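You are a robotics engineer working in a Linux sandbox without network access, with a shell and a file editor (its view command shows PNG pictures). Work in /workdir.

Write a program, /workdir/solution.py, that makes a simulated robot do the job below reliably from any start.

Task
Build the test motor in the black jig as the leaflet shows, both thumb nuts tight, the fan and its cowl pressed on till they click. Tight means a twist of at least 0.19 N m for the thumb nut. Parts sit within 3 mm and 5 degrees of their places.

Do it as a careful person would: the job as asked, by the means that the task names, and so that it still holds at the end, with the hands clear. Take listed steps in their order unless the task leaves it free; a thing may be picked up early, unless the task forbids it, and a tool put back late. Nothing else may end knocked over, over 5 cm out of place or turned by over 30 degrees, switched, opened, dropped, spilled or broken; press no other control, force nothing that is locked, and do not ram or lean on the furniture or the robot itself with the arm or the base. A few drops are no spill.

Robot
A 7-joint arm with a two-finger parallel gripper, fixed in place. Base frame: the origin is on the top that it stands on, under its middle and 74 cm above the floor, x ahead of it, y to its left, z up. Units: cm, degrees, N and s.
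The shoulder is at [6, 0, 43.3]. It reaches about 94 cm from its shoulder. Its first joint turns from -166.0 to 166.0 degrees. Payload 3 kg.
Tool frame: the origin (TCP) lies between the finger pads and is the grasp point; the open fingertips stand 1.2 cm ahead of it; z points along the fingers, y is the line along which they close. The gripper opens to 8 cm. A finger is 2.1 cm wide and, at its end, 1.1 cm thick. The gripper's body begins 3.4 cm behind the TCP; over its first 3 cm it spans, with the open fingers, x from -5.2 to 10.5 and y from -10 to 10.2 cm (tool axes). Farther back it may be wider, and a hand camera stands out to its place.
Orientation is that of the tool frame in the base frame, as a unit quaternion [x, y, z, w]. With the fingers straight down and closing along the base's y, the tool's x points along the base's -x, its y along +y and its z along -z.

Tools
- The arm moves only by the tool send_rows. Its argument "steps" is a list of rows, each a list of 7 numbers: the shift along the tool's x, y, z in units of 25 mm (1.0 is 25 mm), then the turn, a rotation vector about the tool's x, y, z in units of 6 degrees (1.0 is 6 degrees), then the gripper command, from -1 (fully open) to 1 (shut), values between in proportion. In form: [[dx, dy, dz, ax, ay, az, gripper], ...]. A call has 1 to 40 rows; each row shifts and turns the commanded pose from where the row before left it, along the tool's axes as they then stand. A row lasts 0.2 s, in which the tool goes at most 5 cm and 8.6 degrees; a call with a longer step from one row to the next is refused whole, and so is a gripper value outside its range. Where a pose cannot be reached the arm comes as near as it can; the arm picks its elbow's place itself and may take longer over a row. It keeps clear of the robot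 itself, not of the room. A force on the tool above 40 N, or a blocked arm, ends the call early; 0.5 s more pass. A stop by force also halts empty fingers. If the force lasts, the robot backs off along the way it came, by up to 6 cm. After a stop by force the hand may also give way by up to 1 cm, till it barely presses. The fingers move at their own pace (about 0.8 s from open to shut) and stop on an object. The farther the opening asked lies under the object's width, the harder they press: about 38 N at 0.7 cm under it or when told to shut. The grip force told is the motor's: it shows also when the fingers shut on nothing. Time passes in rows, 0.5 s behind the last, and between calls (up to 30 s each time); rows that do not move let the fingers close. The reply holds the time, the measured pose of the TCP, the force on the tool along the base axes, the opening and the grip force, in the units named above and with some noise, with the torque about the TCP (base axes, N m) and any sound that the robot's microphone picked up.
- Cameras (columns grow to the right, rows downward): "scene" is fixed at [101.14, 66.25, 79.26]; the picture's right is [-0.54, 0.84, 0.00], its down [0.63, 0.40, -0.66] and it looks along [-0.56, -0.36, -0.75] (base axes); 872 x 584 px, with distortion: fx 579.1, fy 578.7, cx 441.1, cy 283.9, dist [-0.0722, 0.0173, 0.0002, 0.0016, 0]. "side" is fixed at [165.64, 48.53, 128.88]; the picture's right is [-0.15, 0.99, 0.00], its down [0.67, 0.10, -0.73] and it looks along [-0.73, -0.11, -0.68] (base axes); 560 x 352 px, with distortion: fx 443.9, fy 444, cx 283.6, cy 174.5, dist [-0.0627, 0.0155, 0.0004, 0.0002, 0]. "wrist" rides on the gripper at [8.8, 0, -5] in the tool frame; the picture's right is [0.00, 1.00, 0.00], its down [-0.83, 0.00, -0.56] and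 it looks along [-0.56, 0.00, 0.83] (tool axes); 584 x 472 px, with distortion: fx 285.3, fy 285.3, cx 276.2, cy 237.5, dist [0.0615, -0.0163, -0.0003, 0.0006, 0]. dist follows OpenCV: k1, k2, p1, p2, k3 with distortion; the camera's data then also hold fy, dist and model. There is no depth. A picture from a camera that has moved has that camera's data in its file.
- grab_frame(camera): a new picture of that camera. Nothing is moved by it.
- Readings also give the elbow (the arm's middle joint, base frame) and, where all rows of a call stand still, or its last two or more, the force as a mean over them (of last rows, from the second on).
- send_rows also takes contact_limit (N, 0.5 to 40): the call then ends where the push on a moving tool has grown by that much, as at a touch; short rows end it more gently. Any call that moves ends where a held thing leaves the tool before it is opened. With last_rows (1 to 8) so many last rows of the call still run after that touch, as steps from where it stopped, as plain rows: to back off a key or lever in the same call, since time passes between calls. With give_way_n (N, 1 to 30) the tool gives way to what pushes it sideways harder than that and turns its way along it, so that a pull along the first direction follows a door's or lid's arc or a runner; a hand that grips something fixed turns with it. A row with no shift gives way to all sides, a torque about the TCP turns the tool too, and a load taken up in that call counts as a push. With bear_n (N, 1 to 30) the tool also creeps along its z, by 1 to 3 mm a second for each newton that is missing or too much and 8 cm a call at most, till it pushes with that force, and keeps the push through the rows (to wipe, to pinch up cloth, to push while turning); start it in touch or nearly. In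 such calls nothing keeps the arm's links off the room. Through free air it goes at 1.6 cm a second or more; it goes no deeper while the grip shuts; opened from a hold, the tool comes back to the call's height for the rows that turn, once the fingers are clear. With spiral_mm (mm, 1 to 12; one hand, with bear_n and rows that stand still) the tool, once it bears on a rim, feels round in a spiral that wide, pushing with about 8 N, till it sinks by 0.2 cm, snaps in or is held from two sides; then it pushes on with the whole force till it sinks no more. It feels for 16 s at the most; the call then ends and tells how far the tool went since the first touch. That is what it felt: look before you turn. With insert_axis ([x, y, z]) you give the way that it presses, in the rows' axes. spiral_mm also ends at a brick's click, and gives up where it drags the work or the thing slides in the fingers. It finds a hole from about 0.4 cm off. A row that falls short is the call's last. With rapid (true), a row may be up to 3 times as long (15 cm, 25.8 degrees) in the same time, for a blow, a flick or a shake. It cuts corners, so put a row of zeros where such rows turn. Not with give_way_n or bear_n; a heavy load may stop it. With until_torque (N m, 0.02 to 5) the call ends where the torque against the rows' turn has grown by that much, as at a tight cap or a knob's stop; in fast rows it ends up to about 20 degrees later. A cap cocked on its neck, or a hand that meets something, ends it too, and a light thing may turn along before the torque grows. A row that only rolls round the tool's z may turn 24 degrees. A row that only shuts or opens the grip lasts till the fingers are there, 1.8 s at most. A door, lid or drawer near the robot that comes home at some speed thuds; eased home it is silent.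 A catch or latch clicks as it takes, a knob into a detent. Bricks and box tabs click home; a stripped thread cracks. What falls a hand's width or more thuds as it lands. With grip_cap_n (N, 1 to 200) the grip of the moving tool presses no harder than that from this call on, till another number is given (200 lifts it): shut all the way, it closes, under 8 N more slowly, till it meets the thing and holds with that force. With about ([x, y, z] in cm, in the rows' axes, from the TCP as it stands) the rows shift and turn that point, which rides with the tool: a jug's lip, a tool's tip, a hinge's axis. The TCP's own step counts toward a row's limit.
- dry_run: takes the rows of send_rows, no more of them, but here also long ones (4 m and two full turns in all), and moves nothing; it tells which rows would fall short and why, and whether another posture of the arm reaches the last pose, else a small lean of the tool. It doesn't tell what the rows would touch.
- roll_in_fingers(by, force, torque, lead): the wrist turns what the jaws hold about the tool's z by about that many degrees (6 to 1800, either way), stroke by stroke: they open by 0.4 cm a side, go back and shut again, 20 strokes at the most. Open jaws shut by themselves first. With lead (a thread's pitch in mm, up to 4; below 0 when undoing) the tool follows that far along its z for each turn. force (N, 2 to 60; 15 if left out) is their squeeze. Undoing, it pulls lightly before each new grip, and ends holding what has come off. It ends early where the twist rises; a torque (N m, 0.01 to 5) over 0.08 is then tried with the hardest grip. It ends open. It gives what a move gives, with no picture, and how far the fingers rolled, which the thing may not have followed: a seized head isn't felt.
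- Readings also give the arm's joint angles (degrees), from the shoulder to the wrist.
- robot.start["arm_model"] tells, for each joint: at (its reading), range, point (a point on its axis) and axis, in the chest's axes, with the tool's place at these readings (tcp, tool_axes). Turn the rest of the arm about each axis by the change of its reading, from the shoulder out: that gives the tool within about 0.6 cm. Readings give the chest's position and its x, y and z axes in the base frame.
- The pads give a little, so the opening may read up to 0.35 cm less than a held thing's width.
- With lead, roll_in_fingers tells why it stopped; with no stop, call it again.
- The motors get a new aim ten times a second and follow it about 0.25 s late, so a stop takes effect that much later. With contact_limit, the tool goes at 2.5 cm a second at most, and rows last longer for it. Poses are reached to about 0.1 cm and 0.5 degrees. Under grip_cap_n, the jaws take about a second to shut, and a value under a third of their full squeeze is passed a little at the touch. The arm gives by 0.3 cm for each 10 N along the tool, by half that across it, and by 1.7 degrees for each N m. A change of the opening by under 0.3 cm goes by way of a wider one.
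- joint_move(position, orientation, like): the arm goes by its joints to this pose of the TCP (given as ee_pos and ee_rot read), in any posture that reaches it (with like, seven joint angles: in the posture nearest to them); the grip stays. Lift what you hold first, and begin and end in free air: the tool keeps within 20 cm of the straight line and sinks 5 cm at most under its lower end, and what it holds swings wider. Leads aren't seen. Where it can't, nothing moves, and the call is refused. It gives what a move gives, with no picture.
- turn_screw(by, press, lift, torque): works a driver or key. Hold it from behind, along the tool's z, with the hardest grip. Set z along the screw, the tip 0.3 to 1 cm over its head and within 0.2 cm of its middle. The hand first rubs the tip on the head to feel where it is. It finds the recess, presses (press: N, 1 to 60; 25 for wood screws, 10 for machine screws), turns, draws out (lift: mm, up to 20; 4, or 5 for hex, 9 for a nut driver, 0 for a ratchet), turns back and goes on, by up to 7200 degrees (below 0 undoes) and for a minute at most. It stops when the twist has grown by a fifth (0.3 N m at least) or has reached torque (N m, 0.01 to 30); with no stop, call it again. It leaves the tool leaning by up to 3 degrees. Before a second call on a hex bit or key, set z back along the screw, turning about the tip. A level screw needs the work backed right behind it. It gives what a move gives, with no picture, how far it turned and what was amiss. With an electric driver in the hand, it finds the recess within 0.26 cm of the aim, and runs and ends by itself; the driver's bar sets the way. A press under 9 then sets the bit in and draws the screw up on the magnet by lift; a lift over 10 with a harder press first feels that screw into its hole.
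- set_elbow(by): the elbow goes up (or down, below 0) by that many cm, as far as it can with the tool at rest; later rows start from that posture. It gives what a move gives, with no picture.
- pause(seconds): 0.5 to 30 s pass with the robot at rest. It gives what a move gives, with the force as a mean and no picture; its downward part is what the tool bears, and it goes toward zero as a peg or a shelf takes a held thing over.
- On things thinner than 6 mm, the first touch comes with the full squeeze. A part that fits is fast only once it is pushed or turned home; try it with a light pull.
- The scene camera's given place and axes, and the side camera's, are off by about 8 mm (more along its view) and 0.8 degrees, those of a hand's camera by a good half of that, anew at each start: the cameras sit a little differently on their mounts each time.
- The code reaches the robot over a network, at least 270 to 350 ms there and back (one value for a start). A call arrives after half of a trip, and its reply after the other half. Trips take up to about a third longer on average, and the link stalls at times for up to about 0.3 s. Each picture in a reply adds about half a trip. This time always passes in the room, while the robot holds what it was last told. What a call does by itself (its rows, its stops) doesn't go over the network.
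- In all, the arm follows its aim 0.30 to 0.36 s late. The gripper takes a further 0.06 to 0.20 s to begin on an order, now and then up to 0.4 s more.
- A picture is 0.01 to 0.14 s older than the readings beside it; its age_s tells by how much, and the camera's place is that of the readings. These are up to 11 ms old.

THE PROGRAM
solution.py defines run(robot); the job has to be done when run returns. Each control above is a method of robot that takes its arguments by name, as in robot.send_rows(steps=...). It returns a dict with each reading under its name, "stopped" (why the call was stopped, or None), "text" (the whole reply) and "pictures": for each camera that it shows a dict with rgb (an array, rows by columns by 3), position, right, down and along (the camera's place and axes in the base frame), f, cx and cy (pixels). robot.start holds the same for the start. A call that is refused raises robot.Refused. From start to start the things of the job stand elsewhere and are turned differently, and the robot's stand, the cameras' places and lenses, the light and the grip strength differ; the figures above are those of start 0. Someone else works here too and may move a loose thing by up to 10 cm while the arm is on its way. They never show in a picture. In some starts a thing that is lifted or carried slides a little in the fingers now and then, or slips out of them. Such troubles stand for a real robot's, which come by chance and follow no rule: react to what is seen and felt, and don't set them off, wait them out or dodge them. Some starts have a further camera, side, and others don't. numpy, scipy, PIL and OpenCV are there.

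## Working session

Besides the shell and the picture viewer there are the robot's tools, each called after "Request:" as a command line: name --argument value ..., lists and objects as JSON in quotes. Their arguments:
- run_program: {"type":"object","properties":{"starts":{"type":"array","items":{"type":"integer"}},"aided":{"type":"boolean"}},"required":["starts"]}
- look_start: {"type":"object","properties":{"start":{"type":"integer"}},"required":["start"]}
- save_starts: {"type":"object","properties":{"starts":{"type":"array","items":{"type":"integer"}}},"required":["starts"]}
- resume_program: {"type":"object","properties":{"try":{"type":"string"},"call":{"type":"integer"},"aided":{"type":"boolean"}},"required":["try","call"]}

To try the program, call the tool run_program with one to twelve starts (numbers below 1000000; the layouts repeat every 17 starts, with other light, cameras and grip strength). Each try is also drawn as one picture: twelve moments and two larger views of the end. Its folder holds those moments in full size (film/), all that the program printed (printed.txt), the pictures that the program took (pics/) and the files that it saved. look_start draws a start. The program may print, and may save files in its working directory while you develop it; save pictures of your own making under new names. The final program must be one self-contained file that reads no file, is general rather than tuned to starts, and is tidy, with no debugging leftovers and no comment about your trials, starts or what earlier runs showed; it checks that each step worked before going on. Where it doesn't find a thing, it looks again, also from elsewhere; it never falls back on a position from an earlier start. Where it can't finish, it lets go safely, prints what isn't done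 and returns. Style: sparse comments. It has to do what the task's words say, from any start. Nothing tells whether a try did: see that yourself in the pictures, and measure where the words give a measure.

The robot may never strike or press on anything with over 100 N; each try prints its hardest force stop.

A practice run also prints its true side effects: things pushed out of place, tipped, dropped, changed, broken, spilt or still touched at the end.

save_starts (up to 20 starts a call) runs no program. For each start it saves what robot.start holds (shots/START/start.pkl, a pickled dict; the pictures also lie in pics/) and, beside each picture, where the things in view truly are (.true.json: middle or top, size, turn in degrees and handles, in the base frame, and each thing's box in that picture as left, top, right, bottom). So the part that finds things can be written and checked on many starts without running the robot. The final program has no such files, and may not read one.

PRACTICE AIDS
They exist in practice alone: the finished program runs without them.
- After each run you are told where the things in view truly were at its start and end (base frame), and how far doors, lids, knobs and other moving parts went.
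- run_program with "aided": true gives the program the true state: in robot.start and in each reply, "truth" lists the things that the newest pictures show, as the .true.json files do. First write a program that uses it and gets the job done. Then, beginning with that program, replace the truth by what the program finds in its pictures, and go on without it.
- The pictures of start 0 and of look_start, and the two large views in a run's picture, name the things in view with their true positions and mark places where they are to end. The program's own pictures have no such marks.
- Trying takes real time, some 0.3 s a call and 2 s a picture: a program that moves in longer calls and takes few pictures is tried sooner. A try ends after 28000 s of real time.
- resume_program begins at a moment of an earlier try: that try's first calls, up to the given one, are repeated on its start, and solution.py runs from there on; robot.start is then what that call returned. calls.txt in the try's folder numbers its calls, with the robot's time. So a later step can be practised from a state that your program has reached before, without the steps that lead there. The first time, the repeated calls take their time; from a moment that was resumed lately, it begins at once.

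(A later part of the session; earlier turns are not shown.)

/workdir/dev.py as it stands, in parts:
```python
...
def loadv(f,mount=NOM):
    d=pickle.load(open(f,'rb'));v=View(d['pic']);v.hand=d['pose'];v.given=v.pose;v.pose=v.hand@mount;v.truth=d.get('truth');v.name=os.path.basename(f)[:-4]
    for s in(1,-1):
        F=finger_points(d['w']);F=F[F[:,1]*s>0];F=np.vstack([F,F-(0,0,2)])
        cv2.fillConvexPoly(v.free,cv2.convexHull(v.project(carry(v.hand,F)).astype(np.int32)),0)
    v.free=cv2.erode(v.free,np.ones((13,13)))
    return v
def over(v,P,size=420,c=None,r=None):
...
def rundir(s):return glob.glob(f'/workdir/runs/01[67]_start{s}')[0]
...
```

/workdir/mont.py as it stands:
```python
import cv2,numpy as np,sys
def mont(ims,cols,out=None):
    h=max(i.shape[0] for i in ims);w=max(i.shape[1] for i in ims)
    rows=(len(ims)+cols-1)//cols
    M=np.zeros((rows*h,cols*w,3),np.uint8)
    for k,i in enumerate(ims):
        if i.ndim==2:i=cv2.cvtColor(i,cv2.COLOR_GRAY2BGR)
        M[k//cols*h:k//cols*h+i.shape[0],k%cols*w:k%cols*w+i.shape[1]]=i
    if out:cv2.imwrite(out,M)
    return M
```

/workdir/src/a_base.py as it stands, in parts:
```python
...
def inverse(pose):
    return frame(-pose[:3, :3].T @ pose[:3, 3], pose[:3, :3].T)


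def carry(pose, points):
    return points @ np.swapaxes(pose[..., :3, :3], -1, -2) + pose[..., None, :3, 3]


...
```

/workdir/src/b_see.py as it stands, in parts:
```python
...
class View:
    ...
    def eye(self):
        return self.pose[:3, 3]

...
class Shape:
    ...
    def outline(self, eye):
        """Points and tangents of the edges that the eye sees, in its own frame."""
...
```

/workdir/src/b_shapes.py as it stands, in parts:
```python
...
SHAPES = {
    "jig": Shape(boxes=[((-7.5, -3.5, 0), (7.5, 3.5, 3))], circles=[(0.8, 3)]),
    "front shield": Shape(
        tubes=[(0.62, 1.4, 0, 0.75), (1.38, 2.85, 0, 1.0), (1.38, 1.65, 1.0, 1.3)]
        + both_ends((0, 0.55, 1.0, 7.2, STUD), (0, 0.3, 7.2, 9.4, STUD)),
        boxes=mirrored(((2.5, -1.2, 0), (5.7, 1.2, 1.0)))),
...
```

```bash
cd /workdir && cat src/a_base.py src/b_see.py src/b_shapes.py src/b_fit.py
```

```text
"""Builds the test motor in its jig, in the order of the leaflet. Units: cm, degrees, N."""
import re

import cv2
import numpy as np
from scipy.optimize import least_squares
from scipy.spatial.transform import Rotation

UP = np.array([0.0, 0.0, 1.0])


class Failed(Exception):
    """A step that did not work."""


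def vec(*values):
    return np.array(values, float)


def norm(v):
    return np.linalg.norm(v, axis=-1)


def wrap(angle, period=360):
    return (angle + period / 2) % period - period / 2


def heading(v):
    return np.degrees(np.arctan2(v[1], v[0]))


def level(yaw):
    return vec(np.cos(np.radians(yaw)), np.sin(np.radians(yaw)), 0)


def turn(rotvec):
    return Rotation.from_rotvec(rotvec, degrees=True).as_matrix()


def rotvec(matrix):
    return Rotation.from_matrix(matrix).as_rotvec(degrees=True)


def frame(position=(0, 0, 0), rotation=np.eye(3)):
    pose = np.eye(4)
    pose[:3, :3], pose[:3, 3] = rotation, position
    return pose


def upright(x, y, z=0.0, yaw=0.0):
    return frame((x, y, z), turn(UP * yaw))


def hand_at(position, yaw, lean=0.0):
    """Fingers down, the camera looking towards yaw; lean swings the fingertips that way."""
    return frame(position, turn(UP * yaw) @ turn((0, 180 - lean, 0)))


def shifted(pose, shift):
    return frame(pose[:3, 3] + shift, pose[:3, :3])


def raised(pose, height):
    return shifted(pose, UP * height)


def inverse(pose):
    return frame(-pose[:3, :3].T @ pose[:3, 3], pose[:3, :3].T)


def carry(pose, points):
    return points @ np.swapaxes(pose[..., :3, :3], -1, -2) + pose[..., None, :3, 3]


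def tilt_of(pose):
    return np.degrees(np.arccos(np.clip(pose[2, 2], -1, 1)))


# ---------------------------------------------------------------- pictures

class View:
    """A picture with the pose of its camera (x right, y down, z ahead)."""

    def __init__(self, picture):
        self.rgb = np.ascontiguousarray(picture["rgb"])
        self.smooth = cv2.GaussianBlur(self.rgb.astype(np.float32), (0, 0), 0.6)
        axes = np.array([picture["right"], picture["down"], picture["along"]], float).T
        self.pose = frame(picture["position"], turn(rotvec(axes)))
        self.focal = vec(picture["f"], picture.get("fy", picture["f"]))
        self.centre = vec(picture["cx"], picture["cy"])
        self.dist = vec(*picture.get("dist", [0] * 5))
        self.size = vec(*self.rgb.shape[1::-1])
        self.free = np.full(self.rgb.shape[:2], 255, np.uint8)
        self.hand = None

    @property
    def eye(self):
        return self.pose[:3, 3]

    def project(self, points, pose=None):
        pose = self.pose if pose is None else pose
        local = (points - pose[:3, 3]) @ pose[:3, :3]
        x, y = np.moveaxis(np.clip(local[..., :2] / np.maximum(local[..., 2:], 1e-3), -1.7, 1.7), -1, 0)
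        k1, k2, p1, p2, k3 = self.dist
        r = x * x + y * y
        bend = 1 + r * (k1 + r * (k2 + r * k3))
        return np.stack([x * bend + 2 * p1 * x * y + p2 * (r + 2 * x * x),
                         y * bend + 2 * p2 * x * y + p1 * (r + 2 * y * y)], -1) * self.focal + self.centre

    def rays(self, pixels):
        lens = vec((self.focal[0], 0, self.centre[0]), (0, self.focal[1], self.centre[1]), (0, 0, 1))
        flat = cv2.undistortPoints(np.array(pixels, float).reshape(-1, 1, 2), lens, self.dist)[:, 0]
        return np.c_[flat, np.ones(len(flat))] @ self.pose[:3, :3].T

    def on_level(self, pixels, height):
        rays = self.rays(pixels)
        return self.eye + rays * (height - self.eye[2]) / rays[:, 2:]

    def shows(self, pixels):
        column, row = np.moveaxis(np.clip(pixels, 0, self.size - 1).astype(int), -1, 0)
        return ((pixels > 3) & (pixels < self.size - 4)).all(-1) & (self.free[row, column] > 0)

    def sample(self, pixels, image=None):
        image = self.smooth if image is None else image
        grid = pixels.reshape(pixels.shape[0], -1, 2).astype(np.float32)
        values = cv2.remap(image, grid, None, cv2.INTER_LINEAR, borderMode=cv2.BORDER_REPLICATE)
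        return values.reshape(*pixels.shape[:-1], -1)

    def edges_near(self, points, tangents, reach):
        """The strongest edge across each point within reach pixels: place, normal and contrast."""
        pixels = self.project(points)
        along = self.project(points + 0.01 * tangents) - pixels
        along /= norm(along)[:, None] + 1e-9
        across = along[:, ::-1] * (-1, 1)
        steps = np.arange(-reach - 0.75, reach + 0.8, 0.25)
        line = pixels[:, None] + steps[:, None] * across[:, None]
        colours = sum(self.sample(line + k * along[:, None]) for k in (-1, 0, 1)) / 3
        slope = norm(colours[:, 4:] - colours[:, :-4]) / (norm(colours[:, 2:-2]) + 25)
        left, middle, right = slope[:, :-2], slope[:, 1:-1], slope[:, 2:]
        steps = steps[3:-3]
        merit = middle * ((middle >= left) & (middle > right)) * np.exp(-0.85 * (steps / reach) ** 2)
        pick = np.arange(len(points)), merit.argmax(1)
        bend = np.minimum(left[pick] - 2 * middle[pick] + right[pick], -1e-6)
        offset = steps[pick[1]] + 0.25 * np.clip(0.5 * (left[pick] - right[pick]) / bend, -1, 1)
        contrast = middle[pick] * (merit[pick] > 0) * self.shows(pixels)
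        return pixels + offset[:, None] * across, across, contrast


# ---------------------------------------------------------------- shapes

class Shape:
    """Tubes (inner and outer radius, foot, top, x), boxes (two corners) and drawn circles (radius, z, x)."""

    def __init__(self, tubes=(), boxes=(), circles=()):
        self.tubes = np.array([(*tube, 0)[:5] for tube in tubes], float).reshape(-1, 5)
        self.boxes = np.array(boxes, float).reshape(-1, 2, 3)
        circles = [(*circle, 0)[:3] for circle in circles]
        for inner, outer, foot, top, x in self.tubes:
            circles += [(r, z, x) for r in (inner, outer) for z in (foot, top) if r > 0]
        lines = []
        for radius, z, x in circles:
            angle = np.linspace(0, 2 * np.pi, int(14 + 14 * radius), endpoint=False)
            cos, sin = np.cos(angle), np.sin(angle)
            lines.append(np.c_[x + radius * cos, radius * sin, 0 * cos + z, -sin, cos, 0 * cos])
        for corners in self.boxes:
            for axis in range(3):
                for side in range(4):
                    start = corners[np.insert([side % 2, side // 2], axis, 0), range(3)]
                    lines.append(self.line(start, np.eye(3)[axis], corners[1, axis] - corners[0, axis]))
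        self.lines = np.vstack(lines)
        self.radius = norm(self.lines[:, :2]).max()
        self.height = self.lines[:, 2].max()

    @staticmethod
    def line(start, direction, length):
        count = int(length / 0.3)
        steps = (np.arange(count) + 0.5) * length / max(count, 1)
        return np.c_[start + steps[:, None] * direction, np.tile(direction, (count, 1))]

    def blocks(self, eye, points, skin=0.03):
        """Which points it hides from the eye, both in its own frame."""
        ray = points - eye
        ray[abs(ray) < 1e-9] = 1e-9
        hidden = np.zeros(len(points), bool)
        for inner, outer, foot, top, x in self.tubes:
            ends = (vec(foot - skin / 3, top - skin)[:, None] - eye[2]) / ray[:, 2]
            first, last = np.clip(ends.min(0), 0, 1), np.clip(ends.max(0), 0, 1)
            start, flat = eye[:2] - (x, 0), ray[:, :2]
            nearest = np.clip(-flat @ start / (flat ** 2).sum(1), first, last)
            radii = norm(start + np.array([nearest, first, last])[..., None] * flat)
            hidden |= (last > first) & (radii[0] < outer - skin) & (radii[1:].max(0) > inner + skin * (inner > 0))
        for low, high in self.boxes:
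            ends = (np.array([low + skin, high - skin])[:, None] - eye) / ray
            hidden |= np.maximum(ends.min(0).max(1), 0) < np.minimum(ends.max(0).min(1), 1)
        return hidden

    def outline(self, eye):
        """Points and tangents of the edges that the eye sees, in its own frame."""
        lines = [self.lines]
        for _, outer, foot, top, x in self.tubes:
            towards = eye - (x, 0, 0)
            if norm(towards[:2]) > outer + 0.5:
                spread = np.degrees(np.arccos(outer / norm(towards[:2])))
                lines += [self.line(level(heading(towards) + side * spread) * outer + (x, 0, foot), UP, top - foot)
                          for side in (-1, 1)]
        lines = np.vstack(lines)
        return lines[~self.blocks(eye, lines[:, :3])]


def both_ends(*items):
    return [(*item[:-1], side * item[-1]) for item in items for side in (-1, 1)]


def mirrored(*boxes):
    return [np.sort(np.array(box) * (sx, sy, 1), 0) for box in boxes for sx in (-1, 1)
            for sy in ((-1, 1) if box[0][1] > 0 else (1,))]


STUD = 4.6
SHAPES = {
    "jig": Shape(boxes=[((-7.5, -3.5, 0), (7.5, 3.5, 3))], circles=[(0.8, 3)]),
    "front shield": Shape(
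        tubes=[(0.62, 1.4, 0, 0.75), (1.38, 2.85, 0, 1.0), (1.38, 1.65, 1.0, 1.3)]
        + both_ends((0, 0.55, 1.0, 7.2, STUD), (0, 0.3, 7.2, 9.4, STUD)),
        boxes=mirrored(((2.5, -1.2, 0), (5.7, 1.2, 1.0)))),
    "bearing": Shape(tubes=[(0.52, 1.3, 0, 1.2)], circles=[(0.72, 1.2), (1.08, 1.2)]),
    "stator": Shape(tubes=[(1.72, 2.3, 0.65, 4.35), (1.78, 2.24, 4.35, 5.0), (1.78, 2.24, 0, 0.65)]),
    "rotor": Shape(tubes=[(0, 0.5, 0, 10), (0, 1.55, 4.0, 6.85), (0, 0.75, 3.2, 7.65), (0, 0.35, 10, 11.3)]),
    "housing": Shape(tubes=[(2.4, 2.8, 0, 6.2)]),
    "rear shield": Shape(
        tubes=[(0.62, 2.85, 0.3, 1.3), (2.2, 2.5, 1.3, 1.6)],
        boxes=mirrored(((2.5, -1.2, 0.3), (5.7, 1.2, 1.28))), circles=both_ends((0.37, 1.28, STUD))),
    "nut": Shape(tubes=[(0.36, 1.25, 2.05, 3), (0.36, 0.8, 0, 2.05)]),
    "fan": Shape(tubes=[(0.37, 0.8, 0.2, 2), (0.37, 2.1, 0, 0.2)]),
    "cowl": Shape(tubes=[(0, 2.85, 0, 3)], circles=[(r, 3) for r in (0.66, 1.08, 1.33, 1.72, 1.96, 2.34, 2.66)]),
}


# ---------------------------------------------------------------- fitting shapes to edges

def nudged(pose, change):
    return pose @ frame(change[:3], turn(change[3:6]))


def match(shape, pose, view, reach, hidden=None):
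    """The shape's visible edge points, each with the picture's nearest edge: place, normal and weight."""
    lines = shape.outline(carry(inverse(pose), view.eye[None])[0])
    points = carry(pose, lines[:, :3])
    keep = view.shows(view.project(points))
    for other, place in hidden or ():
        local = inverse(place)
        keep &= ~other.blocks(carry(local, view.eye[None])[0], carry(local, points))
    if not keep.any():
        return np.zeros((0, 3)), np.zeros((0, 2)), np.zeros((0, 2)), np.zeros(0)
    pixels, normals, contrast = view.edges_near(points[keep], lines[keep, 3:] @ pose[:3, :3].T, reach)
    return lines[keep, :3], pixels, normals, np.clip(contrast / 0.12 - 0.3, 0, 1)


def fit(shape, pose, views, slack, reaches=(6, 3, 2, 1.5), hidden=None, mount_slack=0):
    """Moves a shape, within slack along and about its axes, till its edges lie on those of the pictures.

    Gives the pose, the share of the edges that were found, and the change of the camera on its mount."""
    scale = np.r_[slack, np.zeros(6) + mount_slack]
    free, cameras = np.flatnonzero(scale), [view.pose for view in views]
    x = np.zeros(12)

    def misses(x):
        place, mount = nudged(pose, x * scale), nudged(np.eye(4), (x * scale)[6:])
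        return np.concatenate([dot(view.project(carry(place, points), camera @ mount) - pixels, normals)
                               for view, camera, (points, pixels, normals, _) in zip(views, cameras, found)])

    for reach in reaches:
        found = [match(shape, nudged(pose, x * scale), view, reach, hidden) for view in views]
        weight = np.concatenate([item[3] for item in found])
        if len(weight) < 12:
            return pose, 0.0, np.eye(4)
        miss = misses(x)
        slope = np.array([(misses(x + 1e-3 * np.eye(12)[i]) - miss) / 1e-3 for i in free])
        step = np.zeros(len(free))
        for _ in range(6):
            trust = weight / (1 + ((miss + step @ slope) / (0.25 * reach)) ** 2)
            step = -np.linalg.solve(slope * trust @ slope.T + np.eye(len(free)), slope @ (trust * miss) + x[free])
        x[free] += step
        for view, camera in zip(views, cameras):
            view.pose = nudged(camera, (x * scale)[6:])
    support = np.mean(weight * (abs(misses(x)) < 0.8))
    return nudged(pose, x * scale), support, nudged(np.eye(4), (x * scale)[6:])
```

```bash
cd /workdir && cat src/c_kin.py src/d_room.py src/x_dev.py
```

```text
# ---------------------------------------------------------------- arm geometry

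def dot(a, b):
    return (a * b).sum(-1)


def swing(axis, angle, v):
    """Turns vectors about an axis by angles in radians."""
    cos, sin = np.cos(angle)[..., None], np.sin(angle)[..., None]
    return v * cos + np.cross(axis, v) * sin + axis * dot(axis, v)[..., None] * (1 - cos)


def angle_about(axis, v, goal):
    return np.arctan2(dot(axis, np.cross(v, goal)), dot(v, goal) - dot(axis, v) * dot(axis, goal))


def two_turns(first, second, v, goal, branch):
    """Angles about two square axes, the second applied first, that bring v to goal; nan where none do."""
    a, b = dot(first, goal), dot(second, v)
    rest = dot(v, v) - a * a - b * b
    side = branch * np.sqrt(np.where(rest > 0, rest, np.nan))
    middle = a[..., None] * first + b[..., None] * second + side[..., None] * np.cross(first, second)
    return angle_about(first, middle, goal), angle_about(second, v, middle)


class Kinematics:
    def __init__(self, start):
        model, chest = start["arm_model"], vec(*start["chest position"])
        self.at = vec(*model["at"])
        self.low, self.high = np.array(model["range"], float).T
        self.points = np.array(model["point"]) + chest
        self.axes = np.array(model["axis"]) / norm(model["axis"])[:, None]
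        self.tool = frame(model["tcp"] + chest, turn(rotvec(np.array(model["tool_axes"]).T)))
        self.shoulder = self.points[0]

    def forward(self, joints):
        """Tool poses, joint points and joint axes for rows of joint angles."""
        pose = np.tile(np.eye(4), (len(joints), 1, 1))
        points, axes = [], []
        for point, axis, angle in zip(self.points, self.axes, (joints - self.at).T):
            points.append(pose[:, :3, :3] @ point + pose[:, :3, 3])
            axes.append(pose[:, :3, :3] @ axis)
            step = np.tile(np.eye(4), (len(joints), 1, 1))
            step[:, :3, :3] = turn(angle[:, None] * axis)
            step[:, :3, 3] = point - step[:, :3, :3] @ point
            pose = pose @ step
        return pose @ self.tool, np.stack(points, 1), np.stack(axes, 1)

    def postures(self, pose):
        """Rows of all joint angles that reach a pose, in steps of the last joint."""
        axes, points = self.axes, self.points
        shoulder, elbow, wrist = points[0], points[3], points[4]
        move = pose @ inverse(self.tool)
        last = np.radians(np.arange(self.low[6] + 4, self.high[6] - 4, 1.5) - self.at[6])
        seen = points[6] + swing(axes[6], last, carry(inverse(move), shoulder[None]) - points[6]) - wrist
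        upper, fore = (v - axes[3] * dot(axes[3], v) for v in (shoulder - elbow, wrist - elbow))
        cos = (dot(upper, upper) + dot(fore, fore) - dot(seen, seen)) / (2 * norm(upper) * norm(fore))
        inner = angle_about(axes[3], fore, upper)
        bend = inner - np.sign(inner) * np.arccos(np.where(abs(cos) < 0.999, cos, np.nan))
        branches = vec((1, 1), (1, -1), (-1, 1), (-1, -1)).T[..., None]
        roll, pitch = two_turns(axes[4], axes[5], seen,
                                elbow + swing(axes[3], -bend, shoulder - elbow) - wrist, branches[0])

        def by_shoulder(v):
            for axis, angle in zip(axes[3:], (bend, roll, pitch, last)):
                v = swing(axis, -angle, v)
            return v @ move[:3, :3].T

        base, lift = two_turns(axes[0], axes[1], axes[2] + 0 * seen, by_shoulder(axes[2]), branches[1])
        swivel = angle_about(axes[2], axes[1], swing(axes[1], -lift, swing(axes[0], -base, by_shoulder(axes[1]))))
        joints = np.stack(np.broadcast_arrays(base, lift, swivel, bend, roll, pitch, last), -1).reshape(-1, 7)
        middle = (self.low + self.high) / 2
        joints = middle + wrap(np.degrees(joints[np.isfinite(joints).all(1)]) + self.at - middle)
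        return joints[((joints > self.low + 3) & (joints < self.high - 3)).all(1) & (abs(joints[:, [2, 4]]) < 110).all(1)]

    def solve(self, pose, near=None):
        """The easiest posture for a pose, or the one nearest to given angles; None if there is none."""
        joints = self.postures(pose)
        if not len(joints):
            return None
        room = np.minimum(joints - self.low, self.high - joints)
        cost = (np.maximum(15 - room, 0) ** 2).sum(1) * 10
        if near is None:
            cost += joints[:, 2] ** 2 + 0.15 * joints[:, 4] ** 2
        else:
            cost += ((joints - near) ** 2).sum(1)
        return joints[cost.argmin()]


def shell(low, high, step=1.0):
    """Points on the faces of a box."""
    ticks = [np.linspace(a, b, int(np.ceil(abs(b - a) / step)) + 1) for a, b in zip(low, high)]
    grid = np.stack(np.meshgrid(*ticks), -1).reshape(-1, 3)
    return grid[(np.isclose(grid, low) | np.isclose(grid, high)).any(1)]


def balls(points, radius=0.0):
    return np.c_[points, np.full(len(points), radius)]


def hand_balls():
    """The gripper's body with its camera and flange, as centres and radii in the tool frame."""
    round_part = np.linspace((0, -5.8, -7.7), (0, 6.2, -7.0), 9)
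    box = shell((-3.15, -10.1, -10), (3.15, 10.25, -3.4), 1.3)
    box = box[norm(box[:, None] - round_part).min(1) > 4.6]
    fittings = [shell((-5.25, -1.7, -8), (-3.5, 1.7, -4.45), 1.8), shell((7.5, -1.4, -8.5), (10.6, 1.4, -5.1), 1.7)]
    return np.vstack([balls(round_part, 4.75), balls(np.vstack([box, *fittings])),
                      vec((5.8, 0, -8.2, 0.7), (0, 0, -13, 5), (0, 0, -18, 5.5), (0, 0, -24, 6), (-4.2, -4.2, -12.7, 3.8))])


HAND = hand_balls()


def finger_points(opening):
    finger = np.vstack([shell((-1.05, 0, -0.4), (1.05, 1.1, 1.2), 1.1), shell((-1.05, 0, -3.4), (1.05, 2.3, -0.4), 1.2)])
    finger[:, 1] += opening / 2
    return np.vstack([finger, finger * (1, -1, 1)])


def link_balls(points, axes):
    """Centres and radii of balls that cover the wrist, the forearm and the elbow."""
    elbow, wrist, knuckle = points[:, 3], points[:, 4], points[:, 6] - 10.7 * axes[:, 6]
    centres = [wrist, wrist + 7 * axes[:, 5], (wrist + knuckle) / 2, wrist - 10 * axes[:, 4] + 6 * axes[:, 5],
               wrist - 19 * axes[:, 4], wrist - 28 * axes[:, 4], elbow]
    return np.stack(centres, 1), vec(6.5, 6.5, 6.5, 6, 7, 7.5, 10)


# ---------------------------------------------------------------- obstacles

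def box_gap(points, low, high):
    out = np.maximum(low - points, points - high)
    return norm(np.maximum(out, 0)) + np.minimum(out.max(-1), 0)


def post_gap(points, x, y, radius, top):
    side, above = np.hypot(points[..., 0] - x, points[..., 1] - y) - radius, points[..., 2] - top
    return np.hypot(np.maximum(side, 0), np.maximum(above, 0)) + np.minimum(np.maximum(side, above), 0)


PLATE = vec(-20, -12.9, 6.7), vec(14.65, 21.7, 10.25)
STAND_POSTS = [(0, 0, 10.8, 7), (6, 0, 7.5, 48), (-2, 0, 9.5, 24), (-14.5, 17, 5.5, 150)]


class Room:
    """What the arm has to keep clear of: things by name, each a list of upright posts."""

    def __init__(self):
        self.things = {}
        self.leaflet = None

    def gaps(self, points, skip=()):
        gap = box_gap(points, *PLATE)
        low, high = points.reshape(-1, 3).min(0), points.reshape(-1, 3).max(0)
        posts = STAND_POSTS + [p for name, posts in self.things.items() if name not in skip for p in posts]
        for x, y, radius, top in posts:
            if box_gap(vec(x, y, min(top, low[2])), low, high) < radius + 12:
                gap = np.minimum(gap, post_gap(points, x, y, radius, top))
        if self.leaflet is not None:
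            x, y, z = np.moveaxis((points - self.leaflet[:3, 3]) @ self.leaflet[:3, :3], -1, 0)
            sheet = np.max([abs(x) - 21, z - 26.5, 0.452 * z - 0.892 * y], 0)
            gap = np.minimum(gap, np.minimum(sheet - 1, 18 - y))
        return gap


# ---------------------------------------------------------------- moving

class Arm:
    def __init__(self, robot, room):
        self.robot, self.room = robot, room
        self.kinematics = Kinematics(robot.start)
        self.opening = 8.0
        self.load = np.zeros((0, 3))
        self.note(robot.start)
        self.pose = self.measured

    def note(self, reply):
        self.reply = reply
        self.measured = frame(reply["ee_pos"], Rotation.from_quat(reply["ee_rot"]).as_matrix())
        self.joints = vec(*reply["joint angles"])
        self.width = reply["grip_width"]
        self.force = vec(*reply.get("mean force", reply["contact_force"]))
        return reply

    def clearance(self, joints, opening=None, skip=(), load=None):
        """For rows of joint angles, the least gap to the room; the bench counts 2 cm lower."""
        tool, points, axes = self.kinematics.forward(joints)
        fingers = finger_points(self.width if opening is None else opening)
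        hand = np.vstack([HAND, balls(fingers), balls(self.load if load is None else load)])
        centres, radii = link_balls(points, axes)
        centres = np.concatenate([carry(tool, hand[:, :3]), centres], 1)
        radii = np.r_[hand[:, 3], radii]
        floor = (centres[..., 2] - radii).min(1)
        return np.minimum((self.room.gaps(centres, skip) - radii).min(1), np.where(floor > 0.1, floor + 2, floor - 0.1))

    def posture(self, pose, near=None):
        return self.kinematics.solve(pose, near)

    def sweep(self, route):
        legs = [np.linspace(a, b, int(abs(b - a).max() / 2) + 2) for a, b in zip(route, route[1:])]
        return np.vstack(legs)

    def routes(self, goal, joints):
        yield [(goal, joints)]
        here = self.pose
        lowest = min(here[2, 3], goal[2, 3])
        for height in [lowest + 3, lowest + 6, lowest + 10, lowest + 15, 32, 40]:
            ends = [raised(p, max(0, height - p[2, 3])) for p in (here, goal)]
            vias = [(p, self.posture(p, q)) for p, q, end in zip(ends, (self.joints, joints), (here, goal))
                    if p[2, 3] > end[2, 3] + 0.5]
            yield vias + [(goal, joints)]
            if height > 25:
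                middle = hand_at(self.hub + UP * height, heading(self.hub))
                split = int(ends[0][2, 3] > here[2, 3] + 0.5)
                yield vias[:split] + [(middle, self.posture(middle))] + vias[split:] + [(goal, joints)]

    def travel(self, goal, joints=None, skip=(), margin=1.5):
        """Goes through free air to a pose, by the first route that keeps clear of the room."""
        joints = self.posture(goal) if joints is None else joints
        if joints is None:
            raise Failed("a pose is out of reach")
        enough = min(margin, self.clearance(np.array([self.joints, joints]), skip=skip).min() - 0.15)
        best, best_gap = None, -np.inf
        for route in self.routes(goal, joints):
            if all(q is not None for _, q in route):
                gap = self.clearance(self.sweep([self.joints] + [q for _, q in route]), skip=skip).min()
                if gap > best_gap:
                    best, best_gap = route, gap
                if gap >= enough:
                    break
        if best_gap < min(enough, 0.3):
            raise Failed("no clear way for the arm")
        for pose, q in best:
            self.jump(pose, q)

    def jump(self, pose, joints=None):
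        """One move by the joints; it ends more exactly than rows do."""
        joints = self.joints if joints is None else joints
        try:
            self.note(self.robot.joint_move(position=pose[:3, 3].tolist(), like=joints.tolist(),
                                            orientation=Rotation.from_matrix(pose[:3, :3]).as_quat().tolist()))
        except self.robot.Refused as refusal:
            raise Failed(f"a move was refused: {refusal}")
        self.pose = self.measured if self.reply["stopped"] else pose
        if self.reply["stopped"]:
            raise Failed(f"a move was stopped: {self.reply['stopped']}")

    def rows(self, rows, **options):
        grip = float(np.clip(1 - self.opening / 4, -1, 1))
        return self.note(self.robot.send_rows(steps=[[*map(float, row), grip] for row in rows], **options))

    def slide(self, goal, pace=2.0, rest=0, **options):
        """Goes straight to a pose, pace cm a row; tells whether it got there without a stop."""
        start = self.pose
        shift, spin = goal[:3, 3] - start[:3, 3], rotvec(start[:3, :3].T @ goal[:3, :3])
        count = int(np.clip(np.ceil(max(norm(shift) / pace, norm(spin) / 6)), 1, 40 - rest))
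        rows = [[*(shift @ start[:3, :3] @ turn(spin * i / count) / count / 2.5), *(spin / count / 6)]
                for i in range(count)]
        self.rows(rows + [[0] * 6] * rest, **options)
        if self.reply["stopped"]:
            done = (self.measured[:3, 3] - start[:3, 3]) @ shift / max(shift @ shift, 1e-6)
            goal = frame(start[:3, 3] + shift * done, start[:3, :3] @ turn(spin * np.clip(done, 0, 1)))
        self.pose = goal
        return not self.reply["stopped"]

    def grip(self, opening, **options):
        self.opening = opening
        self.rows([[0] * 6], **options)

    def feel(self):
        self.note(self.robot.pause(seconds=0.5))
        return self.force

import pickle
np.set_printoptions(precision=2,suppress=True,linewidth=170)
CAMP=vec(8.6,0,-5.07)
def snap(arm,name,cam='wrist'):
    d=arm.robot.grab_frame(camera=cam);p=d['pictures'][cam]
    if name:pickle.dump(dict(pic=p,pose=arm.pose,meas=arm.measured,q=arm.joints,truth=d.get('truth'),w=arm.width),open(name+'.pkl','wb'))
    return d
def truth_room(robot,jig):
    room=Room()
    for i,t in enumerate(robot.start['truth']):
        c=t['centre']
        if t['name']=='leaflet':room.leaflet=upright(*(vec(*c)+level(t['yaw']-90)*9.65)[:2],0,t['yaw'])
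        elif 'shield' in t['name'] or 'glass' in t['name']:
            room.things[i]=[(*(vec(*c)+level(t['yaw'])*s)[:2],r,t['size'][2] if s or 'front' not in t['name'] else 1.6) for s,r in((0,2.9),(4.5,1.5),(-4.5,1.5))]
        else:room.things[i]=[(c[0],c[1],t['size'][0]/2,t['size'][2])]
    room.things['jig']=[(*(vec(*jig[:2],0)+level(jig[2])*s)[:2],4.5,3.8) for s in(-5,0,5)]
    return room
def aim(point,yaw,lean,dist):
    T=hand_at((0,0,0),yaw,lean);R=T[:3,:3]
    return shifted(T,point-R@vec(-.5628,0,.8266)*dist-R@CAMP)
def say(arm,tag):print(tag,'z',round(arm.measured[2,3],2),'cmd',round(arm.pose[2,3],2),'F',arm.force,'w',arm.width,arm.reply['gripper_force'],(arm.reply['stopped'] or '')[:60],[l for l in arm.reply['text'].split('\n') if not re.match('clock|ee_|contact_f|mean f|torque|grip|joint|elbow|chest|stopped',l)])
import builtins,os
_log=open('log.txt','w') if os.path.basename(os.getcwd())!='workdir' else None
def print(*a,**k):builtins.print(*a,file=_log,flush=True)
```

```bash
cd /workdir && for f in dev.py show.py geo.py t11.py t12.py main4.py main2.py main3.py; do echo "#### $f"; cat $f; done; ls runs; ls runs/016_start0 | head -50
```

```text
#### dev.py
import pickle,glob,json,time,os
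for _f in ('a_base','b_see','b_shapes','b_fit','c_kin','d_room'):exec(open(f'/workdir/src/{_f}.py').read())
from mont import mont
np.set_printoptions(precision=3,suppress=True,linewidth=170)
NOM=frame((8.6,0,-5.07),np.array([[0,1,0],[-.8266,0,-.5628],[-.5628,0,.8266]]).T)
def nudge(T,x):return T@frame(x[:3],turn(x[3:6]))
def loadv(f,mount=NOM):
    d=pickle.load(open(f,'rb'));v=View(d['pic']);v.hand=d['pose'];v.given=v.pose;v.pose=v.hand@mount;v.truth=d.get('truth');v.name=os.path.basename(f)[:-4]
    for s in(1,-1):
        F=finger_points(d['w']);F=F[F[:,1]*s>0];F=np.vstack([F,F-(0,0,2)])
        cv2.fillConvexPoly(v.free,cv2.convexHull(v.project(carry(v.hand,F)).astype(np.int32)),0)
    v.free=cv2.erode(v.free,np.ones((13,13)))
    return v
def over(v,P,size=420,c=None,r=None):
    u=v.project(P)
    if c is None: c=(u.max(0)+u.min(0))/2;r=(u.max(0)-u.min(0)).max()/2*1.15
    s=size/2/r
    im=cv2.warpAffine(np.ascontiguousarray(v.rgb[...,::-1]),np.array([[-s,0,size/2+s*c[0]],[0,-s,size/2+s*c[1]]]),(size,size),flags=cv2.INTER_CUBIC)
    im=(255*(im/255)**.7).astype(np.uint8)
    for w in (c-u)*s+size/2: cv2.circle(im,(int(w[0]*16),int(w[1]*16)),14,(255,0,255),-1,cv2.LINE_AA,4)
    return im

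def rundir(s):return glob.glob(f'/workdir/runs/01[67]_start{s}')[0]
def truth(s):return json.load(open(f'/workdir/shots/{s}/pics/000_scene.true.json'))['things']
NAMES=['front shield','bearing','stator','rotor','bearing','housing','rear shield','nut','nut','fan','cowl']
LAY=[s for s in range(17) if s!=15]
#### show.py
import sys
from dev import *
ims=[]
d=sys.argv[1]
for n in sys.argv[2:]:
  for f in sorted(glob.glob(f'runs/{d}*/{n}.pkl')):
    v=loadv(f);im=np.ascontiguousarray(v.rgb[::-1,::-1,::-1]);cv2.putText(im,v.name,(5,20),0,.6,(0,255,255),1);ims.append(im)
mont(ims,3,'v/a.png')
#### geo.py
import numpy as np,cv2,pickle,json
A=np.array
def K(p):return A([[p['f'],0,p['cx']],[0,p['fy'],p['cy']],[0,0,1.]])
def CR(p):return A([p['right'],p['down'],p['along']],float)
def proj(p,X):
    X=np.asarray(X,float);c=(X-p['position'])@CR(p).T
    x,y=c[...,0]/c[...,2],c[...,1]/c[...,2];k1,k2,p1,p2,k3=p['dist'];r=x*x+y*y;d=1+k1*r+k2*r*r
    return np.stack([(x*d+2*p1*x*y+p2*(r+2*x*x))*p['f']+p['cx'],(y*d+p1*(r+2*y*y)+2*p2*x*y)*p['fy']+p['cy']],-1)
def ray(p,uv):
    n=cv2.undistortPoints(A(uv,float).reshape(-1,1,2),K(p),A(p['dist'],float)).reshape(-1,2)
    return np.c_[n,np.ones(len(n))]@CR(p)
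def onz(p,uv,z):
    d=ray(p,uv);return p['position']+d*((z-p['position'][2])/d[:,2:])
def ortho(p,x0,x1,y0,y1,z,s):
    X,Y=np.meshgrid(np.arange(x0,x1,1/s),np.arange(y1,y0,-1/s))
    uv=proj(p,np.stack([X,Y,X*0+z],-1)).astype(np.float32)
    return cv2.remap(np.ascontiguousarray(p['rgb'][...,::-1]),uv[...,0],uv[...,1],cv2.INTER_CUBIC)
def start(i):return pickle.load(open(f'/workdir/shots/{i}/start.pkl','rb'))
def truth(i):return json.load(open(f'/workdir/shots/{i}/pics/000_scene.true.json'))['things']
#### t11.py
from dev import *
import geo
def ortho(v,origin,size,z,s,img=None):
    X,Y=np.meshgrid(np.arange(size[0]*s)/s-size[0]/2,np.arange(size[1]*s)/s-size[1]/2)
    P=carry(origin,np.c_[X.ravel(),Y.ravel(),X.ravel()*0+z]);u=v.project(P).reshape(*X.shape,2)
    return v.sample(u,img)*v.shows(u)[...,None],P.reshape(*X.shape,3)
ims=[];res={}
for s in range(17):
    v=View(geo.start(s)['pictures']['scene'])
    o,P=ortho(v,upright(40,0),(130,170),3.5,2)
    r,g,b=np.moveaxis(o,-1,0)+8
    yel=np.clip((np.minimum(r,g*1.15)/b-1.6)/1.0,0,1)*(g>.68*r)*(r>.85*g);dark=np.clip((95-o.max(-1))/30,0,1)*(o.max(-1)>0)
    best=(-9,)
    x,y=np.meshgrid(np.arange(-20,21)/2,np.arange(-20,21)/2)
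    for a in range(0,180,5):
        u,w=abs(x*level(a)[0]+y*level(a)[1]),abs(-x*level(a)[1]+y*level(a)[0])
        gd=((u>5.8)&(u<6.7)&(w<2.1))|((u>3.6)&(u<6.7)&(w>1.3)&(w<2.1));body=(u<7.3)&(w<3.3)&((u<3)|(w>2.6))
        sc=cv2.filter2D(yel.astype(np.float32),-1,(gd/gd.sum()).astype(np.float32))*cv2.filter2D(dark.astype(np.float32),-1,(body/body.sum()).astype(np.float32))
        k=np.unravel_index(sc.argmax(),sc.shape)
        if sc[k]>best[0]:best=(sc[k],P[k],a)
    T=geo.truth(s);c=np.array([t['centre'] for t in T[:11]]);J=upright(*best[1][:2],0,best[2]);L=carry(inverse(J),c)
    lf=[(carry(inverse(J),vec(t['centre']))[0].round(0),wrap(t['yaw']-best[2],180)) for t in T if t['name']=='leaflet']
    print(s,best,L.min(0)[:2].round(0),L.max(0)[:2].round(0),'robot',inverse(J)[:2,3].round(0),lf);res[s]=(*best[1][:2],best[2])
    im=np.ascontiguousarray(ortho(v,J,(140,100),0,3)[0][::-1,:,::-1]).astype(np.uint8);cv2.putText(im,str(s),(5,20),0,.7,(0,255,255),2);ims.append(im)
mont(ims,4,'v/a.png');pickle.dump(res,open('jigs.pkl','wb'))
#### t12.py
from dev import *
jigs=pickle.load(open('jigs.pkl','rb'));out={}
G=Shape(boxes=mirrored(((5.7,-2.1,3),(6.7,2.1,3.7)),((3.6,1.25,3),(5.7,2.1,3.7)),((7.5,-1.4,0),(10.5,1.4,.4))))
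def vec6(M):return np.r_[M[:3,3],rotvec(inverse(NOM)[:3,:3]@M[:3,:3])]
for s in LAY:
    t=time.time()
    V=[loadv(f) for f in sorted(glob.glob(rundir(s)+'/*.pkl'))];S=[v for v in V if v.name[0]=='s'];C=[v for v in V if v.name[0]=='c']
    J=upright(*jigs[s][:2],0,jigs[s][2]);M=NOM
    J=max((fit(SHAPES['jig'],J@upright(dx,dy),S[:1],(2,2,0,0,0,4),(8,6,4,3,2)) for dx in(-1.5,0,1.5) for dy in(-1.5,0,1.5)),key=lambda r:r[1])[0]
    def cal(V,J,M,re):
        for v in V:v.pose=v.hand@M
        for r in re:
            J,sup,d=fit(SHAPES['jig'],J,V,(1,1,0,0,0,2),r,[(G,J)],(.4,.4,.4,.6,.6,.6));M=M@d
        return J,M,sup
    J1,M1,s1=cal(S,J,M,[(8,6,4,3),(2,1.5)])
    J2,M2,s2=cal(C,J1,M1,[(6,4,3),(2,1.5)])
    J3,M3,s3=cal(V,J2,M2,[(2,1.5)])
    print(s,J3[:2,3],round(heading(J3[:3,0]),2),vec6(M3).round(2),'S',(vec6(M1)-vec6(M3)).round(2),'C',(vec6(M2)-vec6(M3)).round(2),round(s1,2),round(s2,2),round(time.time()-t,1));out[s]=(J3,M3)
pickle.dump(out,open('cal.pkl','wb'))
#### main4.py
def run(robot):
    room=Room();arm=Arm(robot,room)
    T0=robot.start['truth']
    import json
    jigs=pickle.load(open('/workdir/jigs.pkl','rb'))
    def sig(T):return np.array([t['centre'] for t in T if 'leaf' not in t['name'] and 'glass' not in t['name']])
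    lay=min(range(17),key=lambda s:norm(sig(T0)[:,None]-sig(json.load(open(f'/workdir/shots/{s}/pics/000_scene.true.json'))['things'])).min(1).mean())
    x,y,a=jigs[lay]
    if lay not in(0,3,6,11,15,16):a+=180
    B=upright(x,y,0,a);arm.hub=B[:3,3];print(lay,x,y,a)
    room.leaflet=B@upright(0,20)
    room.things['all']=[(*carry(B,vec((s,t,0)))[0,:2],12,12) for s in range(-36,37,12) for t in(-6,8,16)]
    out=heading(B[:3,0]*np.sign(B[:3,0]@B[:3,3]));sg=np.sign(B[:3,0]@B[:3,3])
    def look(name,p,dist,yaw,lean):
        c=sorted([(dy,dl) for dy in range(-90,91,15) for dl in(0,10,-10,20,-20,30)],key=lambda d:abs(d[0])/2+abs(d[1]))
        for dy,dl in c:
            T=aim(p,yaw+dy,lean+dl,dist);q=arm.posture(T)
            if q is not None and arm.clearance(q[None])[0]>2:break
        else:print(name,'none');return
        try:arm.travel(T,q)
        except Failed as e:print(name,e);return
        snap(arm,name);print(name,dy,dl,T[:3,3],q.round(),(arm.measured-T)[:3,3])
    for k,(s,t) in enumerate([(0,-3),(20,-3),(36,-3),(36,15),(20,15),(0,15)]):
        look(f's{k}',carry(B,vec((s*sg,t,0)))[0],36,out,-10)
    for k,(s,t) in enumerate([(-12,15),(-28,15),(-28,-3),(-12,-3)]):
        p=carry(B,vec((s*sg,t,0)))[0]
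        look(f's{k+6}',p,36,out+180,-15)
    for k,(p,yaw) in enumerate([((13,8,0),200),((11,14,0),225),((8,17,0),255)]):
        look(f'u{k}',vec(*p),34,yaw,22)
    room.things['all']=[(*t['centre'][:2],t['size'][0]/2,t['size'][2]) for t in T0[:11] if 'leaf' not in t['name'] and 'glass' not in t['name']]+[(x,y,8,4)]
    for k,(yaw,lean) in enumerate([(110,-10),(55,-35),(0,0),(0,-50),(-55,-35),(-110,-10),(180,-30)]):
        look(f'c{k}',vec(x,y,3),18,out+yaw,lean)
#### main2.py
def run(robot):
    J=upright(39.58,31.11,0,45.04)
    d=robot.grab_frame(camera='scene')
    T0=pickle.load(open('/workdir/shots/15/truth.pkl','rb'));robot.start['truth']=T0
    room=truth_room(robot,(39.6,31.1,45));room.leaflet=upright(8.6,42.3,0,46);room.things['block']=[(38,54,4,4)]
    arm=Arm(robot,room);arm.hub=vec(40,30,0)
    def now(i):
        t=[t for t in snap(arm,None,'scene')['truth'] if t['name']==T0[i]['name']]+[T0[i]]
        return min(t,key=lambda t:norm(vec(*t['centre'])-T0[i]['centre'])+9*(t is T0[i]))
    def build(i,name,gx,gz,width,seat,enter,rel,sx=0,push=6,lean=0,ahead=0):
        for k in range(3):
            t=now(i);P=upright(*t['centre'][:2],0,t['yaw']);c=carry(P,vec(gx,0,gz)[None])[0];az=heading(c-(6,0,0))
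            yaws=[t['yaw']+rel+k*180 for k in(0,1)] if 'shield' in name else az+np.arange(-180,180,10)
            best=[]
            for y in yaws:
                G=hand_at(c+level(y)*ahead,y,lean);q=arm.posture(G)
                if q is not None:best.append((min(1.5,arm.clearance(q[None],min(8,width+1.6),skip=(i,))[0])-abs(wrap(y-az))/1000,y,G,q))
            gap,y,G,q=max(best,key=lambda b:b[0]);print(name,'gap',gap,y,q)
            if gap<.1:raise Failed('no grasp')
            arm.travel(raised(G,t['size'][2]-gz+3))
            if norm(vec(*now(i)['centre'])-t['centre'])<.15:break
        arm.grip(min(8,width+1.6));snap(arm,f'{i}_pre');arm.jump(G,q);arm.grip(0);say(arm,name+' gripped');snap(arm,f'{i}_grip')
        H=inverse(G)@P;del room.things[i]
        arm.slide(raised(G,4));say(arm,' lifted');snap(arm,f'{i}_lift')
        arm.load=carry(H,SHAPES[name].lines[::4,:3])
        S=J@upright(sx,0,seat)
        if 'shield' in name:W=min([S@upright(0,0,0,a)@inverse(H) for a in(0,180)],key=lambda W:W[:3,0]@level(45))
        else:W=hand_at(S[:3,3]+UP*gz+level(45+rel)*ahead,45+rel,lean)
        arm.travel(raised(W,16-seat if i else 5));arm.jump(raised(W,enter+.5));say(arm,' hover');snap(arm,f'{i}_hover');print('   ',now2(name,i))
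        arm.slide(raised(W,-.4),pace=.3,contact_limit=push);say(arm,f' down (want {W[2,3]:.2f})');arm.feel();say(arm,' feel');snap(arm,f'{i}_down');print('   ',now2(name,i))
        arm.load=np.zeros((0,3));return W
    def now2(name,i):return [(t['centre'],t['yaw'],t['tilt'],t['foot_top_z']) for t in snap(arm,None,'scene')['truth'] if t['name']==T0[i]['name']]
    def leave(i,width,up,more=1.2):
        arm.grip(min(8,width+more));arm.slide(shifted(arm.pose,UP*(up-arm.pose[2,3])));say(arm,' left');snap(arm,f'{i}_left');print('   ',now2('',i))
    room.things['motor']=[(*(J[:3,3]+level(45)*s)[:2],r,14.3) for s,r in((0,3),(4.6,1.3),(-4.6,1.3))]
    for k in range(7):del room.things[k]
    room.things['motor']=[(*(J[:3,3]+level(45)*s)[:2],r,13) for s,r in((0,2.9),(4.6,1.0),(-4.6,1.0))];room.things['block']=[(38,54,3,3.6)]
    arm.opening=0;say(arm,'start')
    arm.rows([[0]*6]*5,bear_n=12,spiral_mm=3);arm.pose=arm.measured;say(arm,'spiral');print(arm.reply['text'],now2('',6))
    leave(6,5.7,18)
    for i,sx in((8,4.6),(7,-4.6)):
        build(i,'nut',0,2.7,2.5,11.2,1.2,0,sx,push=4)
        for k in range(3):
            arm.note(robot.roll_in_fingers(by=720,lead=1,torque=.25));arm.pose=arm.measured;say(arm,' roll');print('   ',now2('',i))
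        leave(i,2.5,18)
    build(9,'fan',0,2.25,1.6,11.75,1.3,0,push=25);leave(9,1.6,18)
    build(10,'cowl',0,2.3,5.7,11.2,2.6,0,push=25);leave(10,5.7,20)
#### main3.py
def run(robot):
    J=upright(39.58,31.11,0,45.04)
    room=Room();robot.start.update(robot.pause(seconds=.5));arm=Arm(robot,room);arm.opening=0
    def nut():return [(t['centre'],t['yaw'],t['tilt'],t['foot_top_z']) for t in snap(arm,None,'scene')['truth'] if t['name']=='thumb nut' and t['centre'][2]>5]
    S=carry(J,vec((4.6,0,0)))[0]
    W=hand_at(S+UP*15.4,45)
    for d in [(x,0) for x in(-.4,-.3,-.2,-.1,0,.1,.2,.3,.4)]+[(0,y) for y in(-.4,-.3,-.2,-.1,.1,.2,.3,.4)]:
        T=shifted(W,vec(*d,0));arm.jump(T)
        ok=arm.slide(raised(T,-1.5),pace=.15,contact_limit=4)
        print(d,ok,'foot %.2f'%(arm.measured[2,3]-2.77),arm.measured[:2,3]-T[:2,3],arm.force,arm.reply['torque'],nut())
        arm.slide(T)
    for d in((.25,0),(0,-.3)):
        T=shifted(W,vec(*d,0));arm.jump(T);arm.slide(raised(T,-1.5),pace=.15,contact_limit=3)
        t=arm.reply['clock'];arm.rows([[0]*6]*3,bear_n=8,spiral_mm=4);arm.pose=arm.measured;say(arm,'spiral');print(arm.reply['clock']-t,arm.measured[:2,3]-W[:2,3],nut())
        arm.slide(raised(arm.pose,15.4-arm.pose[2,3]))
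    arm.jump(W);arm.slide(raised(W,-1.5),pace=.15,contact_limit=3)
    for k in range(8):
        arm.rows([[0,0,0,0,0,2]]*(1 if k<4 else 2),bear_n=5);arm.pose=arm.measured;say(arm,'turn');print(arm.reply['torque'],nut())
    arm.slide(raised(arm.pose,.5),pace=.1,contact_limit=5);say(arm,'pull');print(nut())
002_start4
003_start4
005_start15
006_start15
007_start15
008_start15
009_start15
010_start15
011_start15
012_start15
013_start15
014_start15
015_start15
016_start0
016_start1
016_start2
016_start3
016_start4
016_start5
016_start6
016_start7
016_start8
017_start10
017_start11
017_start12
017_start13
017_start14
017_start16
017_start9
c0.pkl
c1.pkl
c2.pkl
c3.pkl
c4.pkl
c5.pkl
c6.pkl
calls.txt
film
film.png
pics
printed.txt
s0.pkl
s1.pkl
s2.pkl
s3.pkl
s4.pkl
s5.pkl
s6.pkl
s7.pkl
s8.pkl
s9.pkl
solution.py
u0.pkl
u1.pkl
u2.pkl
```

View /workdir/start0/pics/000_scene.png

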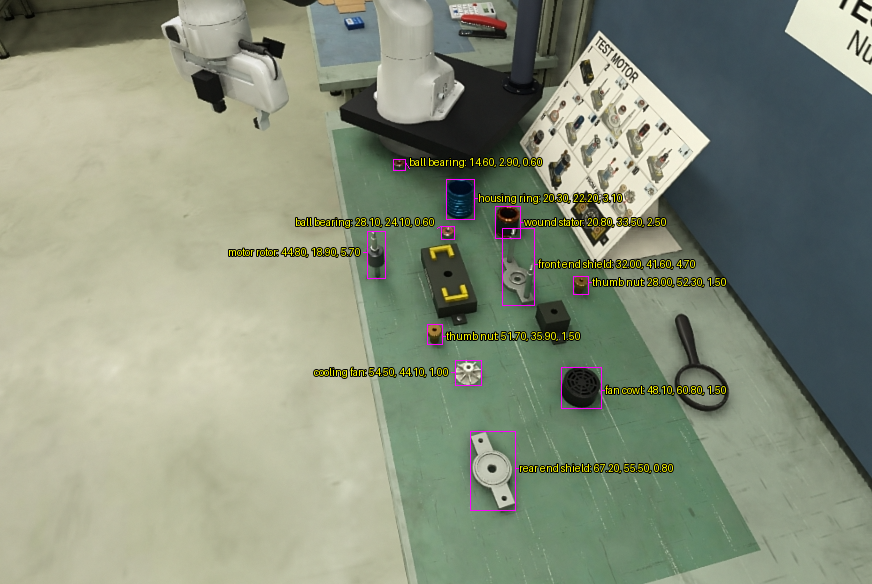

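```bash
cd /workdir && cat > t13.py <<'E'
from dev import *
import sys
cal=pickle.load(open('cal.pkl','rb'))
ims=[]
for s in map(int,sys.argv[1:]):
    J,M=cal[s]
    for f in sorted(glob.glob(rundir(s)+'/c*.pkl'))[:6]:
        v=loadv(f,M);L=SHAPES['jig'].outline(carry(inverse(J),v.eye[None])[0])
        ims.append(over(v,carry(J,L[:,:3]),480))
mont(ims,4,'v/a.png')
E
python3 t13.py 0 4
```

```text
(no output)
```

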